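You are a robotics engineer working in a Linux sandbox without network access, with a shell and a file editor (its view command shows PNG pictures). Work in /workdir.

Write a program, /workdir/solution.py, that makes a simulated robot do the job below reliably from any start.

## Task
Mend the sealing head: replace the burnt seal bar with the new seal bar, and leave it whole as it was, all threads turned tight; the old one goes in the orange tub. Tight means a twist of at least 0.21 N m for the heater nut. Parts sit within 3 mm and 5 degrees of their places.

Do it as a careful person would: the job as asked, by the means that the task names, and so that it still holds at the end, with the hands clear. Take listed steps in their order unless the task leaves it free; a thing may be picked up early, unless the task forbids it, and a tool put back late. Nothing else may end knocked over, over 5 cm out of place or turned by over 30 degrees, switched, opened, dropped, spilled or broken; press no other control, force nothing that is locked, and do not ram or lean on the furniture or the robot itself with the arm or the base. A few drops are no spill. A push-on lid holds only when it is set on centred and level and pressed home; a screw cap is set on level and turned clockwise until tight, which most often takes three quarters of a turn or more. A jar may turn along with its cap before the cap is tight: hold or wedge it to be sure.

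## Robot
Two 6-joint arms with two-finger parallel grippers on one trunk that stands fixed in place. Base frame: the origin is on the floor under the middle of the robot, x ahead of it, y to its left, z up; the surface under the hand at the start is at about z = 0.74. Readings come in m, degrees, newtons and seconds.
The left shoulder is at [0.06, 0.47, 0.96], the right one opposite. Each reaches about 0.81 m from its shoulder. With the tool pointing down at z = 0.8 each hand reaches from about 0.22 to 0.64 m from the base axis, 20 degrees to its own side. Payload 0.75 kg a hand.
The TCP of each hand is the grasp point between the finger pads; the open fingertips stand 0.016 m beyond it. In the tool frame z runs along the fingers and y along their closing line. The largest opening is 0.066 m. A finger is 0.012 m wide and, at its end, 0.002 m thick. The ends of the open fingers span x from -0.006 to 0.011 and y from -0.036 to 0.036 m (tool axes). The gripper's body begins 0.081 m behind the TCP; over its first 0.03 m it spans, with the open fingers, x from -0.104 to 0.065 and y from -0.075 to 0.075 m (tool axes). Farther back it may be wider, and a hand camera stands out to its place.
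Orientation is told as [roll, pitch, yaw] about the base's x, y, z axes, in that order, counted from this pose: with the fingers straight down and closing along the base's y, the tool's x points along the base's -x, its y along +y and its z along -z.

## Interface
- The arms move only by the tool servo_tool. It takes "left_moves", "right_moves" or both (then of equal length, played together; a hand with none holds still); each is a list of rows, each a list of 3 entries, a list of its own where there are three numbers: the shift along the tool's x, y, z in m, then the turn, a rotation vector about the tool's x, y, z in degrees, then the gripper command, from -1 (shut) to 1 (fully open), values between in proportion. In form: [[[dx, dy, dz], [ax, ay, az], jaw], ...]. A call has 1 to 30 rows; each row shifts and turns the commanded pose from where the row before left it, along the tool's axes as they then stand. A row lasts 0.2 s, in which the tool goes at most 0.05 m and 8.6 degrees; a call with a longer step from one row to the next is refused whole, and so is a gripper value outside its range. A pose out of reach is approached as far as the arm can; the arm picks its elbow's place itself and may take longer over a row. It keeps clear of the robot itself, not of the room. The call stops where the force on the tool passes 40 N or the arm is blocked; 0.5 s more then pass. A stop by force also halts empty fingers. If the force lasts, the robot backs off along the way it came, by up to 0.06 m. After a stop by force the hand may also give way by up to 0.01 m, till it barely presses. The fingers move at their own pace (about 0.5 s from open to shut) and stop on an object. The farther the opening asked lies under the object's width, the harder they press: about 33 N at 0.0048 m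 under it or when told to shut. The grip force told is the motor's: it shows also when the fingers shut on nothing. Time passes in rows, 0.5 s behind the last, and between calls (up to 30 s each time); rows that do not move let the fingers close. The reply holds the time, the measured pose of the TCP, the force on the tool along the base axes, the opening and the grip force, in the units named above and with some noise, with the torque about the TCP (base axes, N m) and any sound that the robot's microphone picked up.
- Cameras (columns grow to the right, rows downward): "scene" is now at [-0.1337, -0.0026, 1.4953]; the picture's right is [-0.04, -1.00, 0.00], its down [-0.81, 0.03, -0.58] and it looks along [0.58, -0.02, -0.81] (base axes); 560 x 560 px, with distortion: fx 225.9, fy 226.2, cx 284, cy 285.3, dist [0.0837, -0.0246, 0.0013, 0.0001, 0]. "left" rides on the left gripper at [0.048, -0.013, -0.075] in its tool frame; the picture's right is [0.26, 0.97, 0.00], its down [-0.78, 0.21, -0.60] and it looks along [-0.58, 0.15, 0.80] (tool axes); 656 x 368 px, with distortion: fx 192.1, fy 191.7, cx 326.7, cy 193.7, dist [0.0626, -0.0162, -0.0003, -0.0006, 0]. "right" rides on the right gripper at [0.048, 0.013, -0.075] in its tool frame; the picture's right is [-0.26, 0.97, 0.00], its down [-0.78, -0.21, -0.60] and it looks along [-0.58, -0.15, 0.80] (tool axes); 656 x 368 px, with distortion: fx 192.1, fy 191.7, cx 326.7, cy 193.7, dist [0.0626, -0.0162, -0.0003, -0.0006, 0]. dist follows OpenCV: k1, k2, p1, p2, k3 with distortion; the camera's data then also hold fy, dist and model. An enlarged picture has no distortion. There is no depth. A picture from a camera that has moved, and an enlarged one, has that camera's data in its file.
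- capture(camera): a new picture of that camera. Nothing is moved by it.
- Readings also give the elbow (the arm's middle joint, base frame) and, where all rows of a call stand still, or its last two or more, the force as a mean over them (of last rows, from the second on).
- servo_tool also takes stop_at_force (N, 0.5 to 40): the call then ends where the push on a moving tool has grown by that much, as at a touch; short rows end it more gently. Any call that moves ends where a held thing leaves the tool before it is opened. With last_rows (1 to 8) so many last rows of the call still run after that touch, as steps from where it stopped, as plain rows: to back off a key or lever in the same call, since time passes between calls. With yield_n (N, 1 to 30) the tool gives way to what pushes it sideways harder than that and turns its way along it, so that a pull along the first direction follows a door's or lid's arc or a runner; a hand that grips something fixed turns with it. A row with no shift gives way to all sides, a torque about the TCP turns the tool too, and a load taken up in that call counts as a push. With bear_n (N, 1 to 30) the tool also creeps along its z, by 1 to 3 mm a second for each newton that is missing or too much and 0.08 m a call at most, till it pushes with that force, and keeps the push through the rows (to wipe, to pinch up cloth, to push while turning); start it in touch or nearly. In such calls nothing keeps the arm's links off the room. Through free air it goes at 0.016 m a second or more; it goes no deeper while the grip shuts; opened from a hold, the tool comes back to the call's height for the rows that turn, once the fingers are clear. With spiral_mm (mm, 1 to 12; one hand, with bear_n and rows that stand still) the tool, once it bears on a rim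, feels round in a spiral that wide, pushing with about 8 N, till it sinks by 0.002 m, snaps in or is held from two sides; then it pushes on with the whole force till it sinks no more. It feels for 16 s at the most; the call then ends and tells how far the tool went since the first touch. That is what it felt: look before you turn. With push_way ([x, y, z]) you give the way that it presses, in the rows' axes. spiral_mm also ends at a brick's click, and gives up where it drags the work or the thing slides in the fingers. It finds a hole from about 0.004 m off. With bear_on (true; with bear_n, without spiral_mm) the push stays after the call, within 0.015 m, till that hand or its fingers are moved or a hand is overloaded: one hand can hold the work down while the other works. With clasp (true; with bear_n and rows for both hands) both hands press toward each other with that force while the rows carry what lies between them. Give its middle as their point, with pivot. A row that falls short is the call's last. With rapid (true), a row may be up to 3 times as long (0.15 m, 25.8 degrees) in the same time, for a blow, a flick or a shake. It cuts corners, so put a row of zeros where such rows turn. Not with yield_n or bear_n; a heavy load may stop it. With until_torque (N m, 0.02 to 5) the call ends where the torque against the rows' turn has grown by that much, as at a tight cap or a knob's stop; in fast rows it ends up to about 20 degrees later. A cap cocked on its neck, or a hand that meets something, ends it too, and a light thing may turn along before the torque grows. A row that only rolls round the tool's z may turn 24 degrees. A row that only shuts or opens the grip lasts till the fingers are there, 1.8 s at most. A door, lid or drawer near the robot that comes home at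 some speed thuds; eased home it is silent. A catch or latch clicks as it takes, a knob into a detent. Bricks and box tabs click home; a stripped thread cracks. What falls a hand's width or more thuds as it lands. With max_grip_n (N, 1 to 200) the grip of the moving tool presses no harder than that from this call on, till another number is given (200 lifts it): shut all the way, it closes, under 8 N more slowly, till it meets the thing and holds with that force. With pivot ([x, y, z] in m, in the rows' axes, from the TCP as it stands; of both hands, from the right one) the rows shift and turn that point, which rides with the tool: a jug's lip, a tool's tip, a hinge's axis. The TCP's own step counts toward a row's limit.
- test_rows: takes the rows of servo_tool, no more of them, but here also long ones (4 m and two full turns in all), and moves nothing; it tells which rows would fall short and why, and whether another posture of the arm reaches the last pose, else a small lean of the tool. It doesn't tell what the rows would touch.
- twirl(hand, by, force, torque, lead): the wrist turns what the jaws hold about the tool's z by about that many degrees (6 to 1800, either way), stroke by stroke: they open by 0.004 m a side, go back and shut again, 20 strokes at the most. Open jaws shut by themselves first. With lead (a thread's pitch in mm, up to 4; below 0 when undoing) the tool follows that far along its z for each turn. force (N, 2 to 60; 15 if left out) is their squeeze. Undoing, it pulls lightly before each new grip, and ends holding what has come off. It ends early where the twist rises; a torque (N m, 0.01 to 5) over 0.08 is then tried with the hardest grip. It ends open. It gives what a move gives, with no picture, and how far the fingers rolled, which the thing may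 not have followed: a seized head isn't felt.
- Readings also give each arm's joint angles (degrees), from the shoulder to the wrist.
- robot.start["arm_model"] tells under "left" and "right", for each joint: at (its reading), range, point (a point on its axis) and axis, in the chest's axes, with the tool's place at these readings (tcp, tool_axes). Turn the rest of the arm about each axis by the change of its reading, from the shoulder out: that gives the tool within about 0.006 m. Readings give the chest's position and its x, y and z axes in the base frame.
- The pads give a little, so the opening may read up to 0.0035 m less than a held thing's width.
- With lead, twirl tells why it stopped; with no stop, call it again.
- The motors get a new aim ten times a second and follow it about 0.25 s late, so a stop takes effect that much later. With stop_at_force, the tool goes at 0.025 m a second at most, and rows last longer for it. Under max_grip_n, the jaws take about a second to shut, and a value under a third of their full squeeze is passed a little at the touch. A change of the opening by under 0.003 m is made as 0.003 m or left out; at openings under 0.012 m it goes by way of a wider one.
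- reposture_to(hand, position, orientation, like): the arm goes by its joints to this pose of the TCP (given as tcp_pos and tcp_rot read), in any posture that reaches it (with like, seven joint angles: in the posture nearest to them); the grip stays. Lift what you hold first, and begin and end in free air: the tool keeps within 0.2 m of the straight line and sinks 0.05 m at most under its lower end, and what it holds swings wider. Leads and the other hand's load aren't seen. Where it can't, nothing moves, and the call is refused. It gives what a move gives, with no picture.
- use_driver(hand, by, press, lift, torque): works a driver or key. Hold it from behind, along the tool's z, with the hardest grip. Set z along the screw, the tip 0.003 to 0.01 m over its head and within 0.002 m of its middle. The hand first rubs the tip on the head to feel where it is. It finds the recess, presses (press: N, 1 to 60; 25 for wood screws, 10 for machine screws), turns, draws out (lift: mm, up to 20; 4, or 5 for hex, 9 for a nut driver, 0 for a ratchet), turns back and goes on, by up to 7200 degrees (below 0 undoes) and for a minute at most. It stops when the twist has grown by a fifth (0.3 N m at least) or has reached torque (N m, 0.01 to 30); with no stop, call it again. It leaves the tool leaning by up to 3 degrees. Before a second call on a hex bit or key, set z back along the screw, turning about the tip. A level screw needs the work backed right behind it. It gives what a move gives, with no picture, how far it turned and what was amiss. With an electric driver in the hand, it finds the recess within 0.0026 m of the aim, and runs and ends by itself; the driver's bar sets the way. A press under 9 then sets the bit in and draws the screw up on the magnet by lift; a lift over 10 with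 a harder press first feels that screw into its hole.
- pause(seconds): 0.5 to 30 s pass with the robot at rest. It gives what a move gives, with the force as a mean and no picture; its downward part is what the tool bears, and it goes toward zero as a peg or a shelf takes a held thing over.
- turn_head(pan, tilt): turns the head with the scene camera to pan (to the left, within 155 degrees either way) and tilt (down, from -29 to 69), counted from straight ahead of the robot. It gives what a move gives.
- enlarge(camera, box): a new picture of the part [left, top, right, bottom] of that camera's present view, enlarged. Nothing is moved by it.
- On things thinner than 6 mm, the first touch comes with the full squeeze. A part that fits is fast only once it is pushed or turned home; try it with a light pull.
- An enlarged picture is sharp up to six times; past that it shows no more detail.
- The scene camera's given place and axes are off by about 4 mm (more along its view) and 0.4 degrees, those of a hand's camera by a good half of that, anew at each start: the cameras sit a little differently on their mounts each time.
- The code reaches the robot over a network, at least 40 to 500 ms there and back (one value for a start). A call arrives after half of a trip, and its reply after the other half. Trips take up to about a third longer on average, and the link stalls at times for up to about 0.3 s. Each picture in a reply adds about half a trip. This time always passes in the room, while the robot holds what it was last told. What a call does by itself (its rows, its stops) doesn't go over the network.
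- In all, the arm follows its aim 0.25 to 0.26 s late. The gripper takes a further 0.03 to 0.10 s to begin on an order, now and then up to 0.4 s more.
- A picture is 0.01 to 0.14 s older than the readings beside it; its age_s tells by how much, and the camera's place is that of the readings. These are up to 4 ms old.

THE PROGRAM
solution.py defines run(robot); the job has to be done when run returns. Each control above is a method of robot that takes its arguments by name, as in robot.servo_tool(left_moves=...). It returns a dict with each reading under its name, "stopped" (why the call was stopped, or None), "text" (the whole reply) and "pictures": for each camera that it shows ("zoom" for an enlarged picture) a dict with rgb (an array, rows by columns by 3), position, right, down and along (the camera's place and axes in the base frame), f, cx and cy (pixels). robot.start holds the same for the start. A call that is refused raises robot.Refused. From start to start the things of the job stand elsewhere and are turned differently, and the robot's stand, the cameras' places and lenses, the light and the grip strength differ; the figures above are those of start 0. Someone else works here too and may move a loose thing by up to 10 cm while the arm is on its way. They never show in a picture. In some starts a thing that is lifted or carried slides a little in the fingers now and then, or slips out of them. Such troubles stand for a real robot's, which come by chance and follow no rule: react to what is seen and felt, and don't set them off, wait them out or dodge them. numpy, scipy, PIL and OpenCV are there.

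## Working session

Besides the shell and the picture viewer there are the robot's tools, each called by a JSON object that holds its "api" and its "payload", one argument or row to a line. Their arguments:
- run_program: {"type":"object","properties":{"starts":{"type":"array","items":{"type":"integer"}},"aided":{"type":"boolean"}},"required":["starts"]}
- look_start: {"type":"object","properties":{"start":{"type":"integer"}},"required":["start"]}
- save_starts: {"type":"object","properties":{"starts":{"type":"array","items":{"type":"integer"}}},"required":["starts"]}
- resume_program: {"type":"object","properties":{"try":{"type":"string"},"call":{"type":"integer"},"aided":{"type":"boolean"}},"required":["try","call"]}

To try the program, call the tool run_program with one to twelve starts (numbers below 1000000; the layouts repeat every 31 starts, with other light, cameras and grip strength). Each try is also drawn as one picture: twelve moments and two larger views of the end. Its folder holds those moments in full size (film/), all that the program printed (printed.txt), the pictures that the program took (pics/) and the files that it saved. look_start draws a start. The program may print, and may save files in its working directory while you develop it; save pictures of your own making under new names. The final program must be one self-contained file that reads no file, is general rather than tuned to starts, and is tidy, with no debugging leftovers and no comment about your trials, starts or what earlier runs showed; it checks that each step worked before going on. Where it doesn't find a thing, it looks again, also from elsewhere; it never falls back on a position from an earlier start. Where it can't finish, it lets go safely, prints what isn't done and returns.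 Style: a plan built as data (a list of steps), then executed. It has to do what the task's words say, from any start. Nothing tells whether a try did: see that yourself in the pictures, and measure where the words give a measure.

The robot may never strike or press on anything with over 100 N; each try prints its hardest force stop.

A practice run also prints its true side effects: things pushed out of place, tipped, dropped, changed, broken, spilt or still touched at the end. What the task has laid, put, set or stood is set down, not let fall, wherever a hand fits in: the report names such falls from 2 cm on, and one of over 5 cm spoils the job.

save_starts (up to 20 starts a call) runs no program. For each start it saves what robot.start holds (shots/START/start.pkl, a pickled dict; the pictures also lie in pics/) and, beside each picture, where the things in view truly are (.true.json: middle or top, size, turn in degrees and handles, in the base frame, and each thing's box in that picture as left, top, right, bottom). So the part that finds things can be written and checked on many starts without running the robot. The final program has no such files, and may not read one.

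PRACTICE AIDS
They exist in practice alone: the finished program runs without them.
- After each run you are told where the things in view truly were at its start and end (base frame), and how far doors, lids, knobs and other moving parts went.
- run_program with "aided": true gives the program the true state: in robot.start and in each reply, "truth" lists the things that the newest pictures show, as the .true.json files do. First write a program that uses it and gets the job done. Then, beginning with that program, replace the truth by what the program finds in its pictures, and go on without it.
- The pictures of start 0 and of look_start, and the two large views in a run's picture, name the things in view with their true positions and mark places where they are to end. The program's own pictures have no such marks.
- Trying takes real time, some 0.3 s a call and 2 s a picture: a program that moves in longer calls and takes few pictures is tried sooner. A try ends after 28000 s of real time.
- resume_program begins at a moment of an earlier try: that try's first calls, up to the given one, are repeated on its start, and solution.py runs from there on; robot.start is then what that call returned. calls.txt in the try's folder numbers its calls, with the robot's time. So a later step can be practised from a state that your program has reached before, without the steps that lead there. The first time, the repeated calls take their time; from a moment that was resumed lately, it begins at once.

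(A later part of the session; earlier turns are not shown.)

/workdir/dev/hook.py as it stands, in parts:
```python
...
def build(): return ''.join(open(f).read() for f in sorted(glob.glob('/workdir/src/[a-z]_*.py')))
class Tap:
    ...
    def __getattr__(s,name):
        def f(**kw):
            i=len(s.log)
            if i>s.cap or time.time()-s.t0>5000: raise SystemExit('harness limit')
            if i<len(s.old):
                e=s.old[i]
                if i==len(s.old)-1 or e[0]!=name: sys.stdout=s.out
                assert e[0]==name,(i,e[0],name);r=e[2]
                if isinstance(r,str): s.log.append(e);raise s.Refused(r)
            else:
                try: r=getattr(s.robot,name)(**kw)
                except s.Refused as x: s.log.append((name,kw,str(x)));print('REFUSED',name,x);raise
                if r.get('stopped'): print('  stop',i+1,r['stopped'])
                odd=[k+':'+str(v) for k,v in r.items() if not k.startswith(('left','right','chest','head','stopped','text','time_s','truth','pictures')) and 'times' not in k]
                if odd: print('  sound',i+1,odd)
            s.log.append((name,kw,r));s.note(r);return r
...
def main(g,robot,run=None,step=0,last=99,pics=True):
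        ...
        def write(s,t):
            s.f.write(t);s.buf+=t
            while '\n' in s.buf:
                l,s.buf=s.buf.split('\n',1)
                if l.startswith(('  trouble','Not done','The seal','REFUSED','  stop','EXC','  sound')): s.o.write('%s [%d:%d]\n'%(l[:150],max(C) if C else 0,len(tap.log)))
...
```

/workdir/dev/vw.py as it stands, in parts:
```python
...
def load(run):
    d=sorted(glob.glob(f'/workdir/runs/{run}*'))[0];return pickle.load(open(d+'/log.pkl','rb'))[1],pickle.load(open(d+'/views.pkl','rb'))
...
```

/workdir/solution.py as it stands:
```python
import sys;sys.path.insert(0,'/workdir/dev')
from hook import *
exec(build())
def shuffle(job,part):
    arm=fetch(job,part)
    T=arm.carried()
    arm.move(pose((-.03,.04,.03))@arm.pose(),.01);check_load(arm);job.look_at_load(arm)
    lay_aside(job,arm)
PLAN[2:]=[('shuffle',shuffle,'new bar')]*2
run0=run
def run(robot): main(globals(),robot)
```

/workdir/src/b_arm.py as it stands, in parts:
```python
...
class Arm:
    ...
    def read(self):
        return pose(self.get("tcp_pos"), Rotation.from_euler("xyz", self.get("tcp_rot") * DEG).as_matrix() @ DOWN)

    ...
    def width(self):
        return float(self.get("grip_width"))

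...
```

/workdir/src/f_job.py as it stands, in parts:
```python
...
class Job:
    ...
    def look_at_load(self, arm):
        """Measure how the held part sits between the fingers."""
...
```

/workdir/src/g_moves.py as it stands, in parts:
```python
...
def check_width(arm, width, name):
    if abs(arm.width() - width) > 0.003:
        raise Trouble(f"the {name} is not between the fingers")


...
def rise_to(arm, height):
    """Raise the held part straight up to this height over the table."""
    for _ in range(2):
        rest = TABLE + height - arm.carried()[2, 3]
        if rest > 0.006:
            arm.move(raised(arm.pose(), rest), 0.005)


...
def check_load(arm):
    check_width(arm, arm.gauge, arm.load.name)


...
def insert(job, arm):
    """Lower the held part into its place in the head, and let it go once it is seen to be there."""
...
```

```bash
cd /workdir; cat src/g_*.py src/h_*.py
```

```text
# ---------------------------------------------------------------- handling

LONGEST = 0.583          # the arm's span, shoulder to wrist, at which it still works well
LOW, CARRYING = 0.045, 0.095     # a part's underside at these heights clears the tub, and the head
CLEARANCE = 0.0096       # of the open fingers around a part, both sides together
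STROKE, PITCH = 330 * DEG, 0.00125
RUN_DOWN = 1950 * DEG    # from the top of its thread, a nut surely turns this far before it bears
SNUG, FIRM, TIGHT = 0.15, 0.25, 0.34     # N m, as read with the wrist's own friction


def grasp_for(arm, poses, height, yaws=(0, np.pi), longest=LONGEST):
    """The tool's pose on a thing that is to be held at all these poses: upright, or leaning to reach."""
    def cost(option):
        yaw, pitch, roll = option
        G = grip_on(np.eye(4), height, yaw) @ pose(R=turn([roll, pitch, 0]))
        short = max(arm.chain.span(T @ G) for T in poses) - longest
        return 40 * max(0, short) + abs(pitch) + 3 * abs(roll) + 0.3 * abs(np.sin(yaw)), G

    def handiness(option):
        return option[0] + 0.05 * sum(arm.chain.posture(T @ option[1])[5] ** 2 for T in poses)

    leans = [(pitch * DEG, roll * DEG) for pitch in range(-36, 37, 3) for roll in (0, -8, 8)]
    return min((min((cost((yaw, *lean)) for lean in leans), key=lambda option: option[0]) for yaw in yaws),
               key=handiness)[1]


def close_in(arm, target, look, distances=(0.085, 0.03)):
    """Go to the pose that `target` gives, looking from each of two distances on the way."""
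    for distance, spread in zip(distances, (WIDE, NARROW)):
        arm.move(backed(target(), distance))
        look(spread)
    arm.move(target(), 0.01)
    arm.settle(target(), 0.001)


def close_in_on_seat(job, arm, part, G):
    job.make_way_for(arm)
    arm.opening = part.width + CLEARANCE
    close_in(arm, lambda: raised(job.seat(part), part.rise) @ G, lambda spread: job.look_at_head(arm, spread),
             (0.15 - part.seat[2] - part.grip, max(0.03, 0.1 - part.seat[2] - part.grip)))


def check_width(arm, width, name):
    if abs(arm.width() - width) > 0.003:
        raise Trouble(f"the {name} is not between the fingers")


def take_hold(arm, part, G, T):
    """Shut the fingers on the part that lies at T, with the grasp G."""
    width = 2 * part.length if abs(G[0, 1]) > 0.7 and not part.thread else part.width
    slip = (inv(arm.pose()) @ T @ G)[:3, 3] * [1, 0, 1]
    across = G[:3, :3].T @ np.round(G[:3, 1])
    arm.grip(0)
    check_width(arm, width, part.name)
    arm.held = pose(slip, turn(np.cross(across, [0, 1, 0]))) @ inv(G)


def rise_to(arm, height):
    """Raise the held part straight up to this height over the table."""
    for _ in range(2):
        rest = TABLE + height - arm.carried()[2, 3]
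        if rest > 0.006:
            arm.move(raised(arm.pose(), rest), 0.005)


def lift(job, arm, part):
    """Raise the gripped part till it is free, and see how it sits in the hand."""
    height = CARRYING if part.fitted else LOW
    arm.load, arm.gauge, part.fitted, part.pose = part, arm.width(), False, None
    rise_to(arm, height)
    check_load(arm)
    job.look_at_load(arm)


def pick_from_table(job, arm, part):
    yaws = np.arange(0, 360, 15 if part.thread else 90 if part.length < 0.032 else 180) * DEG
    G = grasp_for(arm, [part.pose], part.grip, yaws)
    job.make_way_for(arm)
    arm.opening = 0.066 if abs(G[0, 1]) > 0.7 and not part.thread else part.width + 0.02
    close_in(arm, lambda: part.pose @ G, lambda spread: job.look_at(arm, part, spread))
    take_hold(arm, part, G, part.pose)
    lift(job, arm, part)


def pick_from_head(job, arm, part):
    """Take a part out of the head, if a light pull shows it to be free."""
    G = grasp_for(arm, [job.seat(part)], part.grip)
    close_in_on_seat(job, arm, part, G)
    take_hold(arm, part, G, raised(job.seat(part), part.rise))
    start = arm.pose()
    arm.move(raised(start, 0.016), 0.004, free=False)
    if arm.pose()[2, 3] < start[2, 3] + 0.006:
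        part.rise /= 2
        raise Trouble(f"the {part.name} is stuck in the head")
    part.rise = 0.0
    lift(job, arm, part)


def handiest(arm, T):
    """Among the turns of T that look alike for the held part, the one that twists the wrist least."""
    poses = [T @ level(0, 0, 0, yaw) for yaw in np.arange(arm.load.repeats) * 2 * np.pi / arm.load.repeats]
    return min(poses, key=lambda T: abs(arm.chain.posture(T @ inv(arm.held))[5]) + 20 * max(
        0, arm.chain.span(T @ inv(arm.held)) - LONGEST))


def free_spot(job, arm, part):
    """A pose on open ground, well within the arm's reach and near the workplace."""
    chart, options = job.chart, []
    points = chart.points[::3, ::3]
    reach, distance = norm(points[..., :2] - arm.chain.shoulder[:2]), norm(points[..., :2] - WORKPLACE)
    excess = np.maximum(0, [reach - 0.46, 0.3 - reach, points[..., 0] - 0.47, 0.2 - distance]).sum(0)
    for yaw in np.arange(0, 180, 30) * DEG:
        end = part.length * np.array([np.cos(yaw), np.sin(yaw), 0])
        room = np.min([chart.read(chart.room, points + k * end) for k in (-1, 0, 1)], 0)
        cost = distance + 4 * excess + 12 * np.maximum(0, 0.05 - room)
        x, y, _ = points[np.unravel_index(cost.argmin(), cost.shape)]
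        on_board = not chart.green[tuple(chart.cells([x, y]).round().astype(int)[::-1])]
        T = handiest(arm, level(x, y, TABLE + 0.008 * on_board, yaw))
        options.append((cost.min() + 0.01 * abs(arm.chain.posture(T @ inv(arm.held))[5]), T))
    return min(options, key=lambda option: option[0])[1]


def check_load(arm):
    check_width(arm, arm.gauge, arm.load.name)


def carry_over(job, arm, T):
    """Bring the held part over T, high enough to pass the head if that is in the way."""
    way = np.linspace(arm.carried()[:2, 3], T[:2, 3], 20)
    rise_to(arm, CARRYING if norm(way - job.head.pose[:2, 3]).min() < 0.17 else LOW)
    arm.move(at_height(T, max(arm.carried()[2, 3], T[2, 3] + 0.03)) @ inv(arm.held), 0.025)
    check_load(arm)


def release(arm):
    arm.relax()
    arm.grip(min(0.066, arm.width() + CLEARANCE))
    arm.load = None


def set_down(job, arm, T):
    """Stand the held part at T, and see that it stays there."""
    part, job.charted = arm.load, False
    carry_over(job, arm, T)
    with suppress(Trouble):
        job.look_at_load(arm)
    arm.move(raised(T, -0.004) @ inv(arm.held), 0.012, free=False)
    check_load(arm)
    T = arm.carried()
    release(arm)
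    part.pose, part.lean = level(*T[:3, 3], yaw_of(T)), None
    arm.move(backed(arm.pose(), 0.035), 0.01)
    job.look_at(arm, part, WIDE)


def sits_square(arm):
    """Whether the held part is fit to be put into the head."""
    return (tilt_of(arm.held) < 6 * DEG and abs(arm.held[0, 3]) < 0.005
            and abs(arm.held[2, 3] - arm.load.grip) < 0.0065 and abs(arm.gauge - arm.load.width) < 0.003)


def way_in(job, arm):
    """The turn of the held part in its seat.

    A nut tips easily about the fingers' closing line. That line is laid along the arm, the way
    that the hand is pushed when it meets something.
    """
    part, seat = arm.load, job.seat(arm.load)
    if not part.thread:
        return inv(seat) @ handiest(arm, seat)

    def cost(twist):
        tool = seat @ twist @ inv(arm.held)
        return abs(np.cos(arm.chain.posture(tool)[5])) - tool[:2, 0] @ (seat - job.head.pose)[:2, 3]

    return min((level(0, 0, 0, yaw) for yaw in np.arange(0, 360, 10) * DEG), key=cost)


def insert(job, arm):
    """Lower the held part into its place in the head, and let it go once it is seen to be there."""
    part, twist = arm.load, way_in(job, arm)

    def tool(height, aside=(0, 0)):
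        return job.seat(part) @ twist @ pose((*aside, height)) @ inv(arm.held)

    def height():
        return arm.carried()[2, 3] - job.seat(part)[2, 3]

    def look():
        check_load(arm)
        job.look_at_load(arm)
        job.look_at_head(arm, NARROW)

    carry_over(job, arm, job.seat(part) @ twist)
    job.look_at_head(arm, WIDE)
    for aside in 0.001 * np.array([(0, 0), (0, 0), (1, 0), (-1, 0), (0, 1), (0, -1)]):
        arm.move(tool(part.entry + 0.008), 0.01)
        look()
        if not sits_square(arm):
            break
        arm.settle(tool(part.entry + 0.005, aside), 0.0005)
        arm.move(tool(part.entry - 0.007, aside), 0.003, free=False)
        if height() < part.entry - 0.0035:
            arm.move(tool(part.thread - 0.003), 0.004, free=False)
        arm.relax()
        look()
        if height() < part.thread + 0.0035:
            release(arm)
            part.fitted, part.rise, job.charted = True, part.thread, False
            return arm.move(backed(arm.pose(), 0.03), 0.008)
        arm.move(raised(arm.pose(), part.entry + 0.006 - height()), 0.004)
    raise Trouble(f"the {part.name} does not go in")


def centre_on(job, arm, nut):
    """Bring the open fingers round a nut on its stud, so that it lies on the wrist's axis."""
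    sits = job.look_at_seat(arm, nut)
    nut.rise = np.clip((nut.rise + sits[2, 3]) / 2, 0, nut.thread)
    x, y, _ = apply(job.seat(nut), sits[:3, 3])
    target = grip_on(level(x, y, job.seat(nut)[2, 3]), turning_height(nut), yaw_of(arm.pose()) + np.pi)
    arm.settle(target, 0.0008, 0.0015, 3)
    arm.relax()


def turning_height(nut):
    """The grasp point's height over the seat, at which the fingertips clear the block's top plate."""
    return 0.0245 + 0.6 * nut.rise


def wind_back(job, arm, nut, to):
    arm.relax()
    arm.roll(to, nut.width + CLEARANCE, until_torque=0.3)
    centre_on(job, arm, nut)


def reach_for(job, nut):
    """Bring the nearer hand round a nut on its stud; return that arm."""
    arm = job.nearest_arm(job.seat(nut))
    close_in_on_seat(job, arm, nut, grasp_for(arm, [job.seat(nut)], turning_height(nut) - nut.rise))
    job.charted = False
    return arm


def spin(job, arm, nut, angle):
    """Turn a nut by strokes of the wrist, anticlockwise for an angle over 0."""
    strokes = int(abs(angle) / STROKE) + 1
    half, lead = angle / strokes / 2, PITCH * angle / strokes / (2 * np.pi)
    for _ in range(strokes):
        wind_back(job, arm, nut, -half)
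        arm.roll(half, 0, 0.002 - lead)
        check_width(arm, nut.width, nut.name)
        nut.rise, nut.to_go = np.clip(nut.rise + lead, 0, nut.thread), nut.to_go + 2 * half


def twist(job, arm, nut, torque):
    """Turn a nut clockwise till it resists with this torque, or stays firm under slipping fingers.

    Return the angle that this took.
    """
    felt, angle = [0, 0, 0], 0
    for _ in range(3):
        wind_back(job, arm, nut, STROKE / 2)
        arm.grip(0)
        check_width(arm, nut.width, nut.name)
        end = angle + STROKE - 20 * DEG
        while angle < end:
            step = (20 if max(felt[-2:]) < 0.11 else 6) * DEG
            arm.play([((0, 0, 0), (0, 0, step))])
            felt.append(arm.get("wrist_torque")[2])
            angle += step
            if np.mean(felt[-3:]) > torque or np.count_nonzero(np.array(felt) > FIRM) > 12:
                return angle
    raise Trouble(f"the {nut.name} does not get tight")


def let_go_of(job, arm, nut):
    """Open the fingers, see how high the nut stands on its stud, and draw the hand back."""
    release(arm)
    nut.rise = np.clip(job.look_at_seat(arm, nut)[2, 3], 0, nut.thread)
    arm.move(backed(arm.pose(), 0.025), 0.008)


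def drag_head(job, goal):
    """Slide the head over the table by its heater block, bearing part of its weight."""
    block = job.things["heater block"]
    arm = job.nearest_arm(job.head.pose, goal)
    G = grasp_for(arm, [job.seat(block), goal @ pose(block.seat)], block.grip + 0.002, longest=0.57)
    close_in_on_seat(job, arm, block, G)
    job.home, job.charted = job.head.pose if job.home is None else job.home, False
    arm.grip(0)
    check_width(arm, block.width, block.name)
    held = inv(arm.pose()) @ job.head.pose
    arm.follow([raised(arm.command, 0.014), raised(arm.command, 0.028)])
    for _ in range(6):
        rest = goal[:2, 3] - job.head.pose[:2, 3]
        if norm(rest) < 0.006:
            break
        steps = np.linspace(0, 1, int(norm(rest) / 0.008) + 2)[1:]
        arm.follow([pose(np.r_[share * rest, 0]) @ arm.command for share in steps])
        T = arm.pose() @ held
        job.head.pose = level(*T[:2, 3], TABLE, yaw_of(T))
    release(arm)
    arm.move(backed(arm.pose(), 0.05), 0.01)
    job.look_at_head(arm, WIDE)


# ---------------------------------------------------------------- steps

def measure_cameras(job):
    """The fingertips in each hand camera's picture show how that camera sits on its mount."""
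    for arm in job.arms.values():
        job.stand_back(arm)
        tips = fingertips(arm.width())
        view = arm.view(apply(arm.pose(), np.vstack([solid.points[:4] for solid in tips])), 45)
        T, score = fit(view, arm.pose(), tips, [0.004] * 6, (30, 20, 12, 6, 3, 3))
        if score < 0.4:
            raise Trouble(f"the {arm.side} fingertips do not show")
        arm.mount_shift = inv(T) @ arm.pose() @ arm.mount_shift


def clear_workplace(job, bar):
    job.survey()
    job.locate(bar)
    if job.clutter is False:
        job.clutter = (job.chart.ground == 0) & ~job.covered([job.head, job.tub, bar])
    if norm(bar.pose[:2, 3] - WORKPLACE) < 0.16:
        lay_aside(job, fetch(job, bar))


def overreach(job, T):
    """By how much the head at T is too far for easy work.

    Each nut needs one arm upright over it, and the bar needs both; but the arm by the tub may lean.
    """
    nuts = [T @ pose((x, 0, 0)) for x in (-STUD_X, STUD_X)]
    ways = [job.nearest_arm(nut).distance(nut) for nut in nuts] + [job.arms["left"].distance(T)]
    leaning = job.arms["right"].distance(T)
    return max(0, max(ways) - 0.552) + 0.4 * max(0, leaning - 0.552)


def draw_near(job):
    job.survey()
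    start, chart = job.head.pose, job.chart
    if overreach(job, start) < 0.015:
        return
    clearance, inland = chart.clearance(job.corners(job.head)), chart.distances(chart.top)
    foot = apply(start, [[x, y, 0] for x in np.linspace(-0.085, 0.085, 9) for y in (-0.048, 0.048)])

    def cost(T):
        shift = T[:3, 3] - start[:3, 3]
        room = chart.read(clearance, foot + np.linspace(0.2, 1, 9)[:, None, None] * shift).min()
        edge = chart.read(inland, T[None, None, :3, 3]).min()
        return 0.08 * norm(shift) + overreach(job, T) + 3 * max(0, 0.015 - room) + 1.5 * max(0, 0.062 - edge)

    goal = min((level(*(WORKPLACE + [dx, dy]), TABLE, yaw_of(start)) for dx in np.arange(-0.06, 0.06, 0.005)
                for dy in np.arange(-0.05, 0.051, 0.005)), key=cost)
    drag_head(job, goal)
    if overreach(job, job.head.pose) > overreach(job, goal) + 0.02:
        raise Trouble("the head is not yet within reach")


def fetch(job, part, arm=None):
    """Get a part into a hand, from wherever it is now; return that arm."""
    holder = job.holder(part)
    if holder:
        job.look_at_load(holder)
        return holder
    job.survey()
    if part.fitted:
        arm = arm or job.nearest_arm(job.seat(part))
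        pick_from_head(job, arm, part)
    else:
        job.locate(part)
        arm = arm or job.nearest_arm(part.pose)
        pick_from_table(job, arm, part)
    return arm


def lay_aside(job, arm):
    set_down(job, arm, free_spot(job, arm, arm.load))


def undo(job, nut):
    if not nut.fitted or nut.rise > nut.thread - 0.002:
        return
    arm = reach_for(job, nut)
    spin(job, arm, nut, 2 * np.pi * ((nut.thread - nut.rise) / PITCH + 1.5))
    let_go_of(job, arm, nut)
    if nut.rise < nut.thread - 0.003:
        raise Trouble(f"the {nut.name} is still on its thread")
    nut.rise = nut.thread


def take_off(job, part):
    if part.thread:
        undo(job, part)
    if part.fitted or job.holder(part):
        roomy = job.nearest_arm(job.tub.pose)
        lay_aside(job, fetch(job, part, roomy if not part.thread and roomy.distance(job.head.pose) < 0.572 else None))
    else:
        job.survey()
        job.locate(part)


def scrap(job, part):
    job.survey()
    arm = fetch(job, part, job.nearest_arm(job.tub.pose) if part.fitted else None)
    carry_over(job, arm, handiest(arm, job.tub.pose))
    job.look_at(arm, job.tub, WIDE)
    set_down(job, arm, handiest(arm, at_height(job.tub.pose, TABLE + 0.003)))


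def put_on(job, part):
    arm = fetch(job, part)
    for _ in range(2):
        if not sits_square(arm):
            lay_aside(job, arm)
            arm = fetch(job, part)
    insert(job, arm)
    sits = job.look_at_seat(arm, part)
    if norm(sits[:3, 3] - [0, 0, part.thread]) > 0.003 or norm(rotvec(sits)) > 4 * DEG:
        raise Trouble(f"the {part.name} sits askew")
    part.to_go = RUN_DOWN


def run_down(job, nut):
    """Screw a nut down to just over the block, which would rock on the bar under a single nut."""
    arm = reach_for(job, nut)
    spin(job, arm, nut, -nut.to_go)
    let_go_of(job, arm, nut)
    if nut.rise > 0.004:
        nut.to_go = 2 * np.pi * (nut.rise - 0.002) / PITCH
        raise Trouble(f"the {nut.name} has not come down")


def level_block(job, nut):
    """Turn a nut till the block rocks up against the other one, and back till it lies flat again."""
    arm = reach_for(job, nut)
    twist(job, arm, nut, SNUG)
    spin(job, arm, nut, 110 * DEG)
    let_go_of(job, arm, nut)


def tighten(job, nut):
    """Turn a nut tight; tell whether it was tight already."""
    arm = reach_for(job, nut)
    angle = twist(job, arm, nut, TIGHT)
    let_go_of(job, arm, nut)
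    return angle < 45 * DEG


def try_nuts(job, *nuts):
    if not any(tighten(job, nut) for nut in 2 * nuts):
        raise Trouble("the nuts do not stay tight")


def push_back(job):
    job.survey()
    if job.home is not None:
        drag_head(job, job.home)
        job.survey()
        if norm(job.head.pose[:2, 3] - job.home[:2, 3]) > 0.025:
            raise Trouble("the head is not yet at its place")


PLAN = [
    ("measure the hand cameras", measure_cameras),
    ("clear the workplace", clear_workplace, "new bar"),
    ("draw the head between the arms", draw_near),
    ("undo the left nut", undo, "left nut"),
    ("take off the left nut", take_off, "left nut"),
    ("undo the right nut", undo, "right nut"),
    ("take off the right nut", take_off, "right nut"),
    ("lift off the heater block", take_off, "heater block"),
    ("put the burnt bar in the tub", scrap, "burnt bar"),
    ("lay in the new bar", put_on, "new bar"),
    ("set the heater block back", put_on, "heater block"),
    ("set the right nut on its stud", put_on, "right nut"),
    ("run the right nut down", run_down, "right nut"),
    ("set the left nut on its stud", put_on, "left nut"),
    ("run the left nut down", run_down, "left nut"),
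    ("level the heater block", level_block, "left nut"),
    ("tighten the right nut", tighten, "right nut"),
    ("tighten the left nut", tighten, "left nut"),
    ("try both nuts once more", try_nuts, "right nut", "left nut"),
    ("push the head back to its place", push_back),
]


# ---------------------------------------------------------------- running the plan

def recover(job):
    """After a trouble: note what has slipped out, set down or let go of all else, and get the hands clear."""
    job.charted = False
    for arm in job.arms.values():
        if arm.load and abs(arm.width() - arm.gauge) > 0.003:
            arm.load = None
        if arm.load:
            lay_aside(job, arm)
        elif arm.opening == 0:
            release(arm)
        job.stand_back(arm)


def attempt(job, action, *things):
    for count in range(4):
        try:
            if count:
                recover(job)
                job.survey()
            action(job, *things)
            return True
        except (Trouble, job.robot.Refused) as trouble:
            print(f"  trouble: {trouble}")
    return False


def run(robot):
    job = Job(robot)
    for number, (words, action, *names) in enumerate(PLAN):
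        print(words)
        if not attempt(job, action, *[job.things[name] for name in names]):
            attempt(job, recover)
            print("Not done:", "; ".join(step[0] for step in PLAN[number:]))
            return
    print("The sealing head is mended.")
```

View /workdir/start0/pics/000_scene.png

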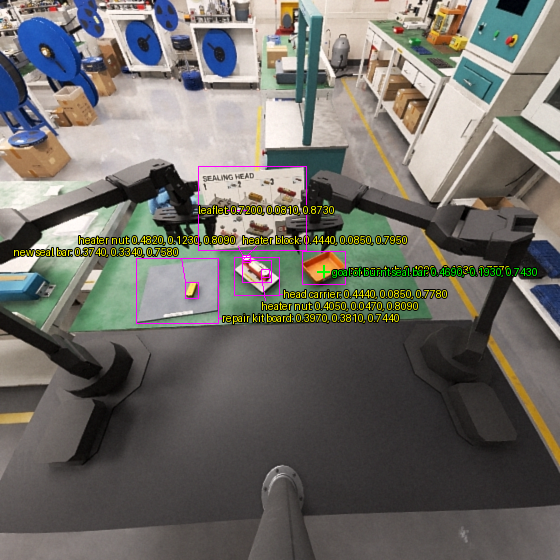

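```bash
cd /workdir; cp -r src /tmp/src_029; python3 - <<'E'
import re
def sub(f,a,b):
    s=open(f).read(); assert s.count(a)==1,(f,a,s.count(a)); open(f,'w').write(s.replace(a,b))
sub('src/g_moves.py','''def check_width(arm, width, name):
    if abs(arm.width() - width) > 0.003:''','''def check_width(arm, width, name, margin=0.003):
    if abs(arm.width() - width) > margin:''')
sub('src/g_moves.py','''    check_width(arm, width, part.name)
    arm.held''','''    check_width(arm, width, part.name, 0.003 if part.fitted else 0.012)
    arm.held''')
sub('src/g_moves.py','''    rise_to(arm, height)
    check_load(arm)
    job.look_at_load(arm)''','''    rise_to(arm, height)
    check_width(arm, arm.gauge, part.name, 0.012)
    arm.gauge = arm.width()
    job.look_at_load(arm)''')
sub('src/h_plan.py','range(4):\n        try:','range(7):\n        try:')
E
cat > dev/mk.py <<'E'
import sys,glob,pickle,os,time
sys.path.insert(0,'/workdir/dev')
from hook import build
a=sys.argv[1:]+[None]*3
run=None if a[0] in(None,'-') else a[0];step=int(a[1] or 0);last=int(a[2] or 99)
os.makedirs('/workdir/dev/builds',exist_ok=True);f='/workdir/dev/builds/b%d.py'%time.time();open(f,'w').write(build())
open('/workdir/solution.py','w').write("""import sys;sys.path.insert(0,'/workdir/dev')
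from hook import *
exec(compile(open(%r).read(),%r,'exec'))
run0=run
def run(robot): main(globals(),robot,%r,%d,%d)
"""%(f,f,run,step,last))
if run:
    d=sorted(glob.glob(f'/workdir/runs/{run}*'))[0];print('resume',d.split('/')[-1],'call',pickle.load(open(d+'/ck.pkl','rb'))[step][0])
E
python3 dev/mk.py; cat solution.py; ls runs | tail -15; df -h /workdir | tail -1; du -sh runs
```

```text
import sys;sys.path.insert(0,'/workdir/dev')
from hook import *
exec(compile(open('/workdir/dev/builds/b1798491800.py').read(),'/workdir/dev/builds/b1798491800.py','exec'))
run0=run
def run(robot): main(globals(),robot,None,0,99)
028_start17
028_start2
028_start28
029_start1
029_start11
029_start12
029_start16
029_start19
029_start22
029_start25
029_start26
029_start27
029_start29
029_start30
029_start6
/dev/vda        252G  3.7G   78G   5% /
2.1G	runs
```

{"api": "run_program", "payload": {
  "starts": [1,2,27,29,28,10,16,3],
  "aided": true
}}

```text
start 1: the program ran to its end; ended at 899 s after 644 calls; force stops 0; side effects: none; picture: runs/030_start1/film.png
truly, at the start (base frame, m): head carrier middle [0.401, 0.031, 0.778], turned -50.0 degrees; new seal bar middle [0.34, 0.331, 0.754], turned 146.0 degrees; heater block middle [0.401, 0.031, 0.795], turned -50.0 degrees; heater nut middle [0.367, 0.072, 0.809], turned -50.0 degrees; heater nut middle [0.435, -0.011, 0.809], turned -50.0 degrees; burnt seal bar middle [0.401, 0.031, 0.772], turned -50.0 degrees; orange tub top [0.463, -0.211, 0.743], turned -94.0 degrees; orange tub middle [0.463, -0.211, 0.757], turned -94.0 degrees
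truly, at the end (base frame, m): head carrier middle [0.338, -0.006, 0.778], turned -52.0 degrees; new seal bar middle [0.337, -0.006, 0.772], turned 128.0 degrees; heater block middle [0.338, -0.004, 0.795], turned -52.0 degrees; heater nut middle [0.362, 0.2, 0.749], turned -129.0 degrees; heater nut middle [0.371, -0.048, 0.81], turned -156.0 degrees; burnt seal bar middle [0.463, -0.208, 0.754], turned -94.0 degrees; orange tub top [0.463, -0.211, 0.743], turned -94.0 degrees; repair kit board middle [0.493, 0.396, 0.744], turned -86.0 degrees; orange tub middle [0.463, -0.211, 0.757], turned -94.0 degrees
  trouble: the new bar does not show in the hand [9:297]
  trouble: the head is not where it was [13:482]
  trouble: the head is not where it was [13:507]
  trouble: the head is not where it was [13:530]
  trouble: the head is not where it was [13:555]
  trouble: the head is not where it was [13:582]
  trouble: the head is not where it was [13:608]
  trouble: the head is not where it was [13:635]
Not done: set the left nut on its stud; run the left nut down; level the heater block; tighten the right nut; tighten the left nut; try both nuts once [13:644]
calls 644 real 1321

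start 2: the program ran to its end; ended at 1446 s after 1241 calls; force stops 0; side effects: none; picture: runs/030_start2/film.png
truly, at the start (base frame, m): head carrier middle [0.503, 0.131, 0.778], turned -20.0 degrees; new seal bar middle [0.428, 0.382, 0.758], turned 81.0 degrees; heater block middle [0.503, 0.131, 0.795], turned -20.0 degrees; heater nut middle [0.452, 0.149, 0.809], turned -20.0 degrees; heater nut middle [0.554, 0.112, 0.809], turned -20.0 degrees; orange tub top [0.45, -0.194, 0.743], turned -102.0 degrees; orange tub middle [0.45, -0.194, 0.757], turned -102.0 degrees; repair kit board middle [0.458, 0.424, 0.744], turned -100.0 degrees
truly, at the end (base frame, m): head carrier middle [0.344, 0.002, 0.778], turned -26.0 degrees; new seal bar middle [0.343, 0.002, 0.775], turned 154.0 degrees; heater block middle [0.345, 0.003, 0.799], turned -26.0 degrees; heater nut middle [0.296, 0.026, 0.818], turned 118.0 degrees; heater nut middle [0.393, -0.021, 0.81], turned 55.0 degrees; burnt seal bar middle [0.451, -0.19, 0.754], turned 76.0 degrees; orange tub top [0.45, -0.194, 0.743], turned -102.0 degrees; repair kit board middle [0.458, 0.424, 0.744], turned -100.0 degrees; orange tub middle [0.45, -0.194, 0.757], turned -102.0 degrees
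  trouble: the right nut does not go in [11:443]
  trouble: the left nut does not get tight [15:716]
  trouble: the left nut does not get tight [15:802]
  trouble: the left nut does not get tight [15:890]
  trouble: the left nut does not get tight [15:977]
  trouble: the left nut does not get tight [15:1063]
  trouble: the left nut does not get tight [15:1149]
  trouble: the left nut does not get tight [15:1237]
Not done: level the heater block; tighten the right nut; tighten the left nut; try both nuts once more; push the head back to its place [15:1241]
calls 1241 real 2165

start 27: the program ran to its end; ended at 427 s after 287 calls; force stops 0; side effects: none; picture: runs/030_start27/film.png
truly, at the start (base frame, m): head carrier middle [0.452, 0.064, 0.778], turned -71.0 degrees; new seal bar middle [0.622, 0.103, 0.75], turned -148.0 degrees; heater block middle [0.452, 0.064, 0.795], turned -71.0 degrees; heater nut middle [0.435, 0.116, 0.809], turned -71.0 degrees; heater nut middle [0.47, 0.013, 0.809], turned -71.0 degrees; burnt seal bar middle [0.452, 0.064, 0.772], turned -71.0 degrees; orange tub top [0.513, -0.223, 0.743], turned -106.0 degrees; orange tub middle [0.513, -0.223, 0.757], turned -106.0 degrees
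truly, at the end (base frame, m): head carrier middle [0.379, 0.009, 0.778], turned -74.0 degrees; new seal bar middle [0.622, 0.103, 0.75], turned -148.0 degrees; heater block middle [0.478, 0.375, 0.761], turned -61.0 degrees; heater nut middle [0.419, 0.192, 0.749], turned -23.0 degrees; heater nut middle [0.397, -0.198, 0.749], turned -130.0 degrees; burnt seal bar middle [0.378, 0.009, 0.773], turned -74.0 degrees; orange tub top [0.513, -0.223, 0.743], turned -106.0 degrees; repair kit board middle [0.495, 0.4, 0.744], turned -90.0 degrees; orange tub middle [0.513, -0.223, 0.757], turned -106.0 degrees
  stop 265 stopped in row 1 (right hand): the held thing left the tool; the commanded pose is now the measured one [8:264]
  trouble: the right arm was stopped on its way [8:265]
  trouble: the burnt bar is not to be seen [8:272]
  trouble: the burnt bar is not to be seen [8:275]
  trouble: the burnt bar is not to be seen [8:278]
  trouble: the burnt bar is not to be seen [8:281]
  trouble: the burnt bar is not to be seen [8:284]
  trouble: the burnt bar is not to be seen [8:287]
Not done: put the burnt bar in the tub; lay in the new bar; set the heater block back; set the right nut on its stud; run the right nut down; set the  [8:287]
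calls 287 real 610

start 29: the program ran to its end; ended at 199 s after 138 calls; force stops 0; side effects: none; picture: runs/030_start29/film.png
truly, at the start (base frame, m): head carrier middle [0.462, 0.077, 0.778], turned -156.0 degrees; new seal bar middle [0.612, 0.183, 0.756], turned 37.0 degrees; heater block middle [0.462, 0.077, 0.795], turned -156.0 degrees; heater nut middle [0.511, 0.099, 0.809], turned -156.0 degrees; heater nut middle [0.412, 0.055, 0.809], turned -156.0 degrees; burnt seal bar middle [0.462, 0.077, 0.772], turned -156.0 degrees; orange tub top [0.528, -0.284, 0.743], turned -91.0 degrees; orange tub middle [0.528, -0.284, 0.757], turned -91.0 degrees
truly, at the end (base frame, m): head carrier middle [0.396, 0.042, 0.778], turned -158.0 degrees; new seal bar middle [0.612, 0.183, 0.756], turned 37.0 degrees; heater block middle [0.396, 0.041, 0.795], turned -158.0 degrees; heater nut middle [0.446, 0.062, 0.816], turned -135.0 degrees; heater nut middle [0.346, 0.021, 0.809], turned -158.0 degrees; burnt seal bar middle [0.396, 0.042, 0.772], turned -158.0 degrees; orange tub top [0.528, -0.284, 0.743], turned -91.0 degrees; repair kit board middle [0.546, 0.346, 0.744], turned -99.0 degrees; orange tub middle [0.528, -0.284, 0.757], turned -91.0 degrees
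  stop 116 stopped in row 3 (left hand): the held thing left the tool; the commanded pose is now the measured one [4:115]
  trouble: the left arm was stopped on its way [4:116]
  trouble: the left nut is not to be seen [4:123]
  trouble: the left nut is not to be seen [4:126]
  trouble: the left nut is not to be seen [4:129]
  trouble: the left nut is not to be seen [4:132]
  trouble: the left nut is not to be seen [4:135]
  trouble: the left nut is not to be seen [4:138]
Not done: take off the left nut; undo the right nut; take off the right nut; lift off the heater block; put the burnt bar in the tub; lay in the new b [4:138]
calls 138 real 326

start 28: the program ran to its end; ended at 1124 s after 770 calls; force stops 2, the hardest at 48 N; side effects: none; picture: runs/030_start28/film.png
truly, at the start (base frame, m): head carrier middle [0.517, -0.125, 0.778], turned -128.0 degrees; new seal bar middle [0.56, 0.128, 0.75], turned 34.0 degrees; heater block middle [0.517, -0.125, 0.795], turned -128.0 degrees; heater nut middle [0.551, -0.083, 0.809], turned -128.0 degrees; heater nut middle [0.484, -0.167, 0.809], turned -128.0 degrees; burnt seal bar middle [0.517, -0.125, 0.772], turned -128.0 degrees; orange tub top [0.454, -0.329, 0.743], turned -90.0 degrees; orange tub middle [0.454, -0.329, 0.757], turned -90.0 degrees; repair kit board middle [0.465, 0.299, 0.744], turned -80.0 degrees; leaflet middle [0.742, -0.012, 0.873], turned -90.0 degrees
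truly, at the end (base frame, m): head carrier middle [0.517, -0.126, 0.778], turned -147.0 degrees; new seal bar middle [0.517, -0.126, 0.772], turned -147.0 degrees; heater block middle [0.517, -0.125, 0.795], turned -147.0 degrees; heater nut middle [0.562, -0.096, 0.809], turned 57.0 degrees; heater nut middle [0.472, -0.155, 0.809], turned 47.0 degrees; burnt seal bar middle [0.452, -0.336, 0.754], turned -90.0 degrees; orange tub top [0.454, -0.329, 0.743], turned -89.0 degrees; orange tub middle [0.454, -0.329, 0.757], turned -89.0 degrees; repair kit board middle [0.465, 0.299, 0.744], turned -80.0 degrees
4]
  sound 716 ['stops so far:5, the hardest at 48 N'] [18:715]
  sound 718 ['stops so far:5, the hardest at 48 N'] [18:717]
  sound 720 ['stops so far:5, the hardest at 48 N'] [18:719]
  sound 721 ['stops so far:5, the hardest at 48 N'] [18:720]
  sound 722 ['stops so far:5, the hardest at 48 N'] [18:721]
  sound 723 ['stops so far:5, the hardest at 48 N'] [18:722]
  sound 724 ['stops so far:5, the hardest at 48 N'] [18:723]
  sound 725 ['stops so far:5, the hardest at 48 N'] [18:724]
  sound 728 ['stops so far:5, the hardest at 48 N'] [18:727]
  sound 729 ['stops so far:5, the hardest at 48 N'] [18:728]
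  sound 730 ['stops so far:5, the hardest at 48 N'] [18:729]
  sound 731 ['stops so far:5, the hardest at 48 N'] [18:730]
  sound 732 ['stops so far:5, the hardest at 48 N'] [18:731]
  sound 733 ['stops so far:5, the hardest at 48 N'] [18:732]
  sound 734 ['stops so far:5, the hardest at 48 N'] [18:733]
  sound 735 ['stops so far:5, the hardest at 48 N'] [18:734]
  sound 736 ['stops so far:5, the hardest at 48 N'] [18:735]
  sound 737 ['stops so far:5, the hardest at 48 N'] [18:736]
  sound 738 ['stops so far:5, the hardest at 48 N'] [18:737]
  sound 741 ['stops so far:5, the hardest at 48 N'] [18:740]
  sound 742 ['stops so far:5, the hardest at 48 N'] [19:741]
  sound 743 ['stops so far:5, the hardest at 48 N'] [19:742]
  sound 747 ['stops so far:5, the hardest at 48 N'] [19:746]
  sound 749 ['stops so far:5, the hardest at 48 N'] [19:748]
  sound 751 ['stops so far:5, the hardest at 48 N'] [19:750]
  sound 752 ['stops so far:5, the hardest at 48 N'] [19:751]
  sound 753 ['stops so far:5, the hardest at 48 N'] [19:752]
  sound 754 ['stops so far:5, the hardest at 48 N'] [19:753]
  sound 755 ['stops so far:5, the hardest at 48 N'] [19:754]
  sound 756 ['stops so far:5, the hardest at 48 N'] [19:755]
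  sound 757 ['stops so far:5, the hardest at 48 N'] [19:756]
  sound 758 ['stops so far:5, the hardest at 48 N'] [19:757]
  sound 759 ['stops so far:5, the hardest at 48 N'] [19:758]
  sound 760 ['stops so far:5, the hardest at 48 N'] [19:759]
  sound 761 ['stops so far:5, the hardest at 48 N'] [19:760]
  sound 762 ['stops so far:5, the hardest at 48 N'] [19:761]
  sound 763 ['stops so far:5, the hardest at 48 N'] [19:762]
  sound 764 ['stops so far:5, the hardest at 48 N'] [19:763]
  sound 766 ['stops so far:5, the hardest at 48 N'] [19:765]
  sound 767 ['stops so far:5, the hardest at 48 N'] [19:766]
The sealing head is mended. [19:770]
calls 770 real 1545

start 10: the program ran to its end; ended at 1093 s after 733 calls; force stops 0; side effects: none; picture: runs/030_start10/film.png
truly, at the start (base frame, m): head carrier middle [0.483, 0.06, 0.778], turned -90.0 degrees; new seal bar middle [0.344, 0.374, 0.758], turned -130.0 degrees; heater block middle [0.483, 0.06, 0.795], turned -90.0 degrees; heater nut middle [0.483, 0.114, 0.809], turned -90.0 degrees; heater nut middle [0.483, 0.006, 0.809], turned -90.0 degrees; burnt seal bar middle [0.483, 0.06, 0.772], turned -90.0 degrees; orange tub top [0.483, -0.233, 0.743], turned -99.0 degrees; orange tub middle [0.483, -0.233, 0.757], turned -99.0 degrees; repair kit board middle [0.444, 0.384, 0.744], turned -95.0 degrees
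truly, at the end (base frame, m): head carrier middle [0.395, -0.014, 0.778], turned -128.0 degrees; new seal bar middle [0.396, -0.014, 0.774], turned 53.0 degrees; heater block middle [0.395, -0.015, 0.797], turned -128.0 degrees; heater nut middle [0.428, 0.028, 0.813], turned 152.0 degrees; heater nut middle [0.362, -0.057, 0.81], turned -139.0 degrees; burnt seal bar middle [0.484, -0.234, 0.754], turned -99.0 degrees; orange tub top [0.486, -0.235, 0.743], turned -99.0 degrees; repair kit board middle [0.444, 0.384, 0.744], turned -95.0 degrees; orange tub middle [0.486, -0.235, 0.757], turned -99.0 degrees
  trouble: the head is not where it was [10:340]
  trouble: the head is not where it was [10:364]
  trouble: the left nut is not between the fingers [14:581]
  stop 582 stopped in row 1 (left hand): the held thing left the tool; the commanded pose is now the measured one [14:581]
  stop 603 stopped in row 8 (left hand): the held thing left the tool; the commanded pose is now the measured one [14:602]
  trouble: the left nut is not between the fingers [14:603]
  stop 629 stopped in row 8 (left hand): the held thing left the tool; the commanded pose is now the measured one [14:628]
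  trouble: the left nut is not between the fingers [14:629]
  stop 658 stopped in row 8 (left hand): the held thing left the tool; the commanded pose is now the measured one [14:657]
  trouble: the left nut is not between the fingers [14:658]
  stop 680 stopped in row 6 (left hand): the held thing left the tool; the commanded pose is now the measured one [14:679]
  trouble: the left nut is not between the fingers [14:680]
  stop 703 stopped in row 8 (left hand): the held thing left the tool; the commanded pose is now the measured one [14:702]
  trouble: the left nut is not between the fingers [14:703]
  stop 729 stopped in row 8 (left hand): the held thing left the tool; the commanded pose is now the measured one [14:728]
  trouble: the left nut is not between the fingers [14:729]
Not done: run the left nut down; level the heater block; tighten the right nut; tighten the left nut; try both nuts once more; push the head back to i [14:733]
calls 733 real 1509

start 16: the program ran to its end; ended at 1256 s after 774 calls; force stops 0; side effects: none; picture: runs/030_start16/film.png
truly, at the start (base frame, m): head carrier middle [0.446, 0.045, 0.778], turned -59.0 degrees; new seal bar middle [0.311, 0.196, 0.75], turned 144.0 degrees; heater block middle [0.446, 0.045, 0.795], turned -59.0 degrees; heater nut middle [0.418, 0.091, 0.809], turned -59.0 degrees; heater nut middle [0.474, -0.002, 0.809], turned -59.0 degrees; burnt seal bar middle [0.446, 0.045, 0.772], turned -59.0 degrees; orange tub top [0.394, -0.216, 0.743], turned -114.0 degrees; orange tub middle [0.394, -0.216, 0.757], turned -114.0 degrees; repair kit board middle [0.444, 0.446, 0.744], turned -82.0 degrees
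truly, at the end (base frame, m): head carrier middle [0.321, -0.013, 0.778], turned -65.0 degrees; new seal bar middle [0.321, -0.013, 0.773], turned 115.0 degrees; heater block middle [0.321, -0.014, 0.799], turned -65.0 degrees; heater nut middle [0.236, 0.009, 0.755], turned 115.0 degrees; heater nut middle [0.344, -0.062, 0.81], turned -24.0 degrees; burnt seal bar middle [0.392, -0.219, 0.754], turned -113.0 degrees; orange tub top [0.394, -0.216, 0.743], turned -114.0 degrees; repair kit board middle [0.444, 0.446, 0.744], turned -82.0 degrees; orange tub middle [0.394, -0.216, 0.757], turned -114.0 degrees
  stop 23 stopped in row 3 (left hand): the held thing left the tool; the commanded pose is now the measured one [2:22]
  trouble: the head is not where it was [10:325]
  trouble: the head is not where it was [12:467]
  trouble: the left nut does not get tight [15:668]
  trouble: the left nut does not show in its place [15:690]
  trouble: the left nut does not show in its place [15:707]
  trouble: the left nut does not show in its place [15:723]
  trouble: the left nut does not show in its place [15:738]
  trouble: the left nut does not show in its place [15:754]
  trouble: the left nut does not show in its place [15:772]
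Not done: level the heater block; tighten the right nut; tighten the left nut; try both nuts once more; push the head back to its place [15:774]
calls 774 real 1683

start 3: the program ran to its end; ended at 865 s after 648 calls; force stops 0; side effects: none; picture: runs/030_start3/film.png
truly, at the start (base frame, m): head carrier middle [0.378, 0.089, 0.778], turned -38.0 degrees; new seal bar middle [0.396, 0.293, 0.758], turned -113.0 degrees; heater block middle [0.378, 0.089, 0.795], turned -38.0 degrees; heater nut middle [0.336, 0.122, 0.809], turned -38.0 degrees; heater nut middle [0.421, 0.056, 0.809], turned -38.0 degrees; burnt seal bar middle [0.378, 0.089, 0.772], turned -38.0 degrees; orange tub top [0.386, -0.213, 0.743], turned -94.0 degrees; orange tub middle [0.386, -0.213, 0.757], turned -94.0 degrees; repair kit board middle [0.373, 0.391, 0.744], turned -95.0 degrees; leaflet middle [0.7, 0.057, 0.873], turned -78.0 degrees; air filter middle [0.66, 0.46, 0.747], turned 96.0 degrees
truly, at the end (base frame, m): head carrier middle [0.325, 0.015, 0.778], turned -45.0 degrees; new seal bar middle [0.324, 0.016, 0.773], turned -45.0 degrees; heater block middle [0.326, 0.016, 0.796], turned -45.0 degrees; heater nut middle [0.296, 0.182, 0.749], turned -173.0 degrees; heater nut middle [0.364, -0.023, 0.81], turned -150.0 degrees; burnt seal bar middle [0.384, -0.21, 0.754], turned -94.0 degrees; orange tub top [0.386, -0.213, 0.743], turned -94.0 degrees; repair kit board middle [0.373, 0.391, 0.744], turned -95.0 degrees; orange tub middle [0.386, -0.213, 0.757], turned -94.0 degrees; air filter middle [0.66, 0.46, 0.747], turned 96.0 degrees
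  trouble: the head is not where it was [13:506]
  trouble: the head is not where it was [13:530]
  trouble: the left nut is not where it was [13:546]
  trouble: the head is not where it was [13:563]
  trouble: the head is not where it was [13:587]
  trouble: the head is not where it was [13:614]
  trouble: the head is not where it was [13:639]
Not done: set the left nut on its stud; run the left nut down; level the heater block; tighten the right nut; tighten the left nut; try both nuts once [13:648]
calls 648 real 1296
```

```bash
cd /workdir; sed -i "s/and 'times' not in k\]/and 'times' not in k and 'stops' not in k]/" dev/hook.py; cat dev/tb.py | head -40; awk '/step 13/,0' runs/030_start1/trace.txt | head -60 | cut -c1-150
```

```text
"""trace with the truth of a thing: tb.py RUN a b name"""
import sys,glob,pickle,re
d=sorted(glob.glob(f'/workdir/runs/{sys.argv[1]}*'))[0];a,b=map(int,sys.argv[2:4]);names=sys.argv[4:]
s,L=pickle.load(open(d+'/log.pkl','rb'));n=0;last=None
for l in open(d+'/trace.txt'):
    m=re.match(r'  (\d+) ',l)
    if m: n=int(m.group(1))
    if a<=n<=b and 'locate head' not in l and 'locate tub' not in l:
        t=''
        if m and names and not isinstance(L[n-1][2],str):
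            t=' '.join('%s y%d t%d'%([round(1000*c) for c in x['centre']],x['yaw'],x['tilt']) for x in L[n-1][2].get('truth',[]) if 'centre' in x and any(k in x['name'] for k in names))
            t,last=('' if t==last else t),t or last
        print(re.sub(r'\s+',' ',l.rstrip())[:125],t and '|| '+t)
 [step 13 call 464 t 630.1]
  465 r mv [379. -55. 871.] e [ 0.6  0.5  0.9 -0.   0.   0.1] F [-1. -1. -3.] w 0.0384
  466 r mv [ 277. -439.  950.] e [-3.1  0.7 -0.   0.3  0.2 -0.4] F [ 6.  0. -1.] w 0.0384
  469 locate head [1.11, 0.91, 0.36] [348. -12. 740.]
  469 locate tub [0.63, 0.6, 0.55] [ 463. -212.  738.]
  469 locate left nut [1.21, 0.48, 0.45] [411. 192. 740.]
  470 l mv [412. 192. 845.] e [ 0.9  0.1 -0.9 -0.1  0.2  0.3] F [-6.  6. -1.] w 0.0485
  471 see left nut 0.80 [-1.  -1.1 -1.1] [0.3 0.2 0.1]
  472 l mv [410. 189. 791.] e [-0.1 -2.7  1.1 -0.4 -0.3  0.1] F [ 1. -2.  2.] w 0.0485
  473 see left nut 0.85 [-0.1  0.5  0.1] [-0.3 -0.1 -0.2]
  474 l mv [411. 195. 758.] e [ 0.9  2.5 -1.9  0.   0.5  0.3] F [-2.  1.  2.] w 0.0485
  476 l st [410. 192. 760.] e [ 0.1 -0.6  0.1  0.5  0.5  0.2] F [-4.  3.  0.] w 0.0485
  478 l mv [413. 192. 805.] e [ 2.  -0.2 -0.2  0.  -0.3  0.3] F [-2.  1. -6.] w 0.0285
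  479 load 0.79 [-0.5 -1.8  0.4] [ 0.  -0.6 -0. ]
      held [-0.3 -1.8 20.5] tilt 0.6
  480 l mv [412. 192. 855.] e [-0.2 -0.1 -0.1 -0.   0.   0. ] F [-1.  1. -5.] w 0.0285
  481 l mv [318.  36. 855.] e [ 1.3  2.3 -0.   0.1 -0.  -0.3] F [-6.  9.  0.] w 0.0285
  482 see head 0.20 [-25.9  -7.7  -0.3] [-1.1  0.1  2.7]
  trouble: the head is not where it was
  483 l mv [354. 192. 856.] e [ 3.  -3.1  0.7 -0.2 -0.2  0.8] F [ 6. -7. -3.] w 0.0285
  484 load 0.80 [ 0.3  0.8 -0.4] [-0.  -0.1 -0. ]
      held [ 0.  -1.1 20.1] tilt 0.7
  485 l mv! [354. 196. 759.] e [ 3.6  1.1  3.1 -0.  -0.3  0.2] F [ 1.  0. 12.] w 0.0285
  488 l mv [355. 195. 796.] e [ 0.4  0.1  1.1 -0.1 -0.4  0.1] F [-2. -0. -4.] w 0.0384
  489 see left nut 0.79 [-0.2 -1.1  0.4] [ 0.1 -0.4 -0.2]
  490 l mv [355. 196. 870.] e [ 0.1  0.5  0.1 -0.  -0.1  0.3] F [-0.  1. -5.] w 0.0384
  491 l mv [279. 435. 946.] e [-1.4 -4.9 -3.5 -0.4  0.  -0.4] F [ 6. -1.  1.] w 0.0384
  494 locate head [1.11, 0.9, 0.35] [348. -12. 740.]
  494 locate tub [0.63, 0.61, 0.57] [ 463. -212.  738.]
  494 locate left nut [1.27, 0.51, 0.46] [353. 194. 740.]
  495 l mv [352. 196. 843.] e [-0.5  1.9 -1.5  0.3  0.1  0.1] F [-6.  5.  1.] w 0.0483
  496 see left nut 0.84 [ 0.5 -0.5 -0.5] [-0.2 -0.6  0.3]
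  497 l mv [354. 191. 789.] e [ 0.8 -3.2  0.4 -0.3 -0.1  0.1] F [ 2. -2.  2.] w 0.0483
  498 see left nut 0.85 [-0.1  0.6  0. ] [ 0.1  0.5 -0. ]
  499 l mv [359. 197. 761.] e [ 5.9  2.8  1.6 -0.  -0.2  0.5] F [ 2. -2.  3.] w 0.0483
  501 l st [352. 194. 758.] e [-0.8 -0.4 -0.6  0.   0.1 -0.4] F [ 0. -0.  3.] w 0.0483
  503 l mv [353. 192. 804.] e [ 0.9 -1.4 -0.   0.  -0.   0.2] F [-1.  1. -5.] w 0.0283
  504 load 0.85 [ 0.  -1.3 -0.4] [-0.   0.1  0. ]
      held [-0.3 -1.3 19. ] tilt 0.1
  505 l mv [353. 193. 855.] e [-0.8  1.3  0.5  0.1  0.1  0. ] F [-2.  2. -6.] w 0.0283
  506 l mv [319.  32. 856.] e [ 0.4  0.6  1.   0.1 -0.1  0.3] F [-5.  9. -1.] w 0.0283
  507 see head 0.34 [-16.4 -13.    0.2] [-0.3 -0.4  5.1]
  trouble: the head is not where it was
  508 l mv [432. 191. 856.] e [ 3.   2.1  0.3 -0.2 -0.2 -0. ] F [ 8. -6. -2.] w 0.0283
  509 load 0.83 [-0.2 -0.1  0.1] [-0.  -0.2 -0. ]
      held [-0.6 -1.5 19.1] tilt 0.1
  510 l mv! [431. 189. 758.] e [ 2.2 -1.   3.  -0.1 -0.1 -0.1] F [ 0.  2. 11.] w 0.0283
  513 l mv [431. 189. 796.] e [-0.4  0.3  1.1  0.1  0.2 -0. ] F [-2. -0. -4.] w 0.0382
  514 see left nut 0.84 [-0.4  0.1  0.9] [-0.4 -0.5  0.6]
  515 l mv [430. 189. 872.] e [-1.   0.8  1.9 -0.  -0.1  0.3] F [-1.  1. -5.] w 0.0382
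  516 l mv [278. 442. 946.] e [-2.2  2.2 -4.4 -0.4  0.3 -0.3] F [6. 1. 0.] w 0.0382
  519 locate head [1.13, 0.9, 0.37] [348. -12. 740.]
  519 locate tub [0.63, 0.63, 0.56] [ 463. -212.  738.]
  519 locate left nut [1.23, 0.53, 0.47] [430. 187. 740.]
  520 l mv [430. 182. 846.] e [ 0.5 -5.5  1.1  0.   0.2 -0.7] F [-7.  6. -0.] w 0.0483
  521 see left nut 0.83 [ 0.5 -0.5 -0.7] [ 0.4 -0.5 -0. ]
  522 l mv [431. 185. 792.] e [ 1.  -1.6  3.2  0.1 -0.1 -0.1] F [ 2. -2.  3.] w 0.0483
  523 see left nut 0.81 [-0.7  0.6 -0.2] [-0.1  0.5 -0.4]
  524 l mv [430. 187. 758.] e [ 0.2 -0.2 -0.7 -0.1 -0.4 -0.4] F [ 2. -2.  2.] w 0.0483
  524 l st [430. 187. 758.] e [ 0.2 -0.2 -0.7 -0.1 -0.4 -0.4] F [ 2. -2.  2.] w 0.0483
```

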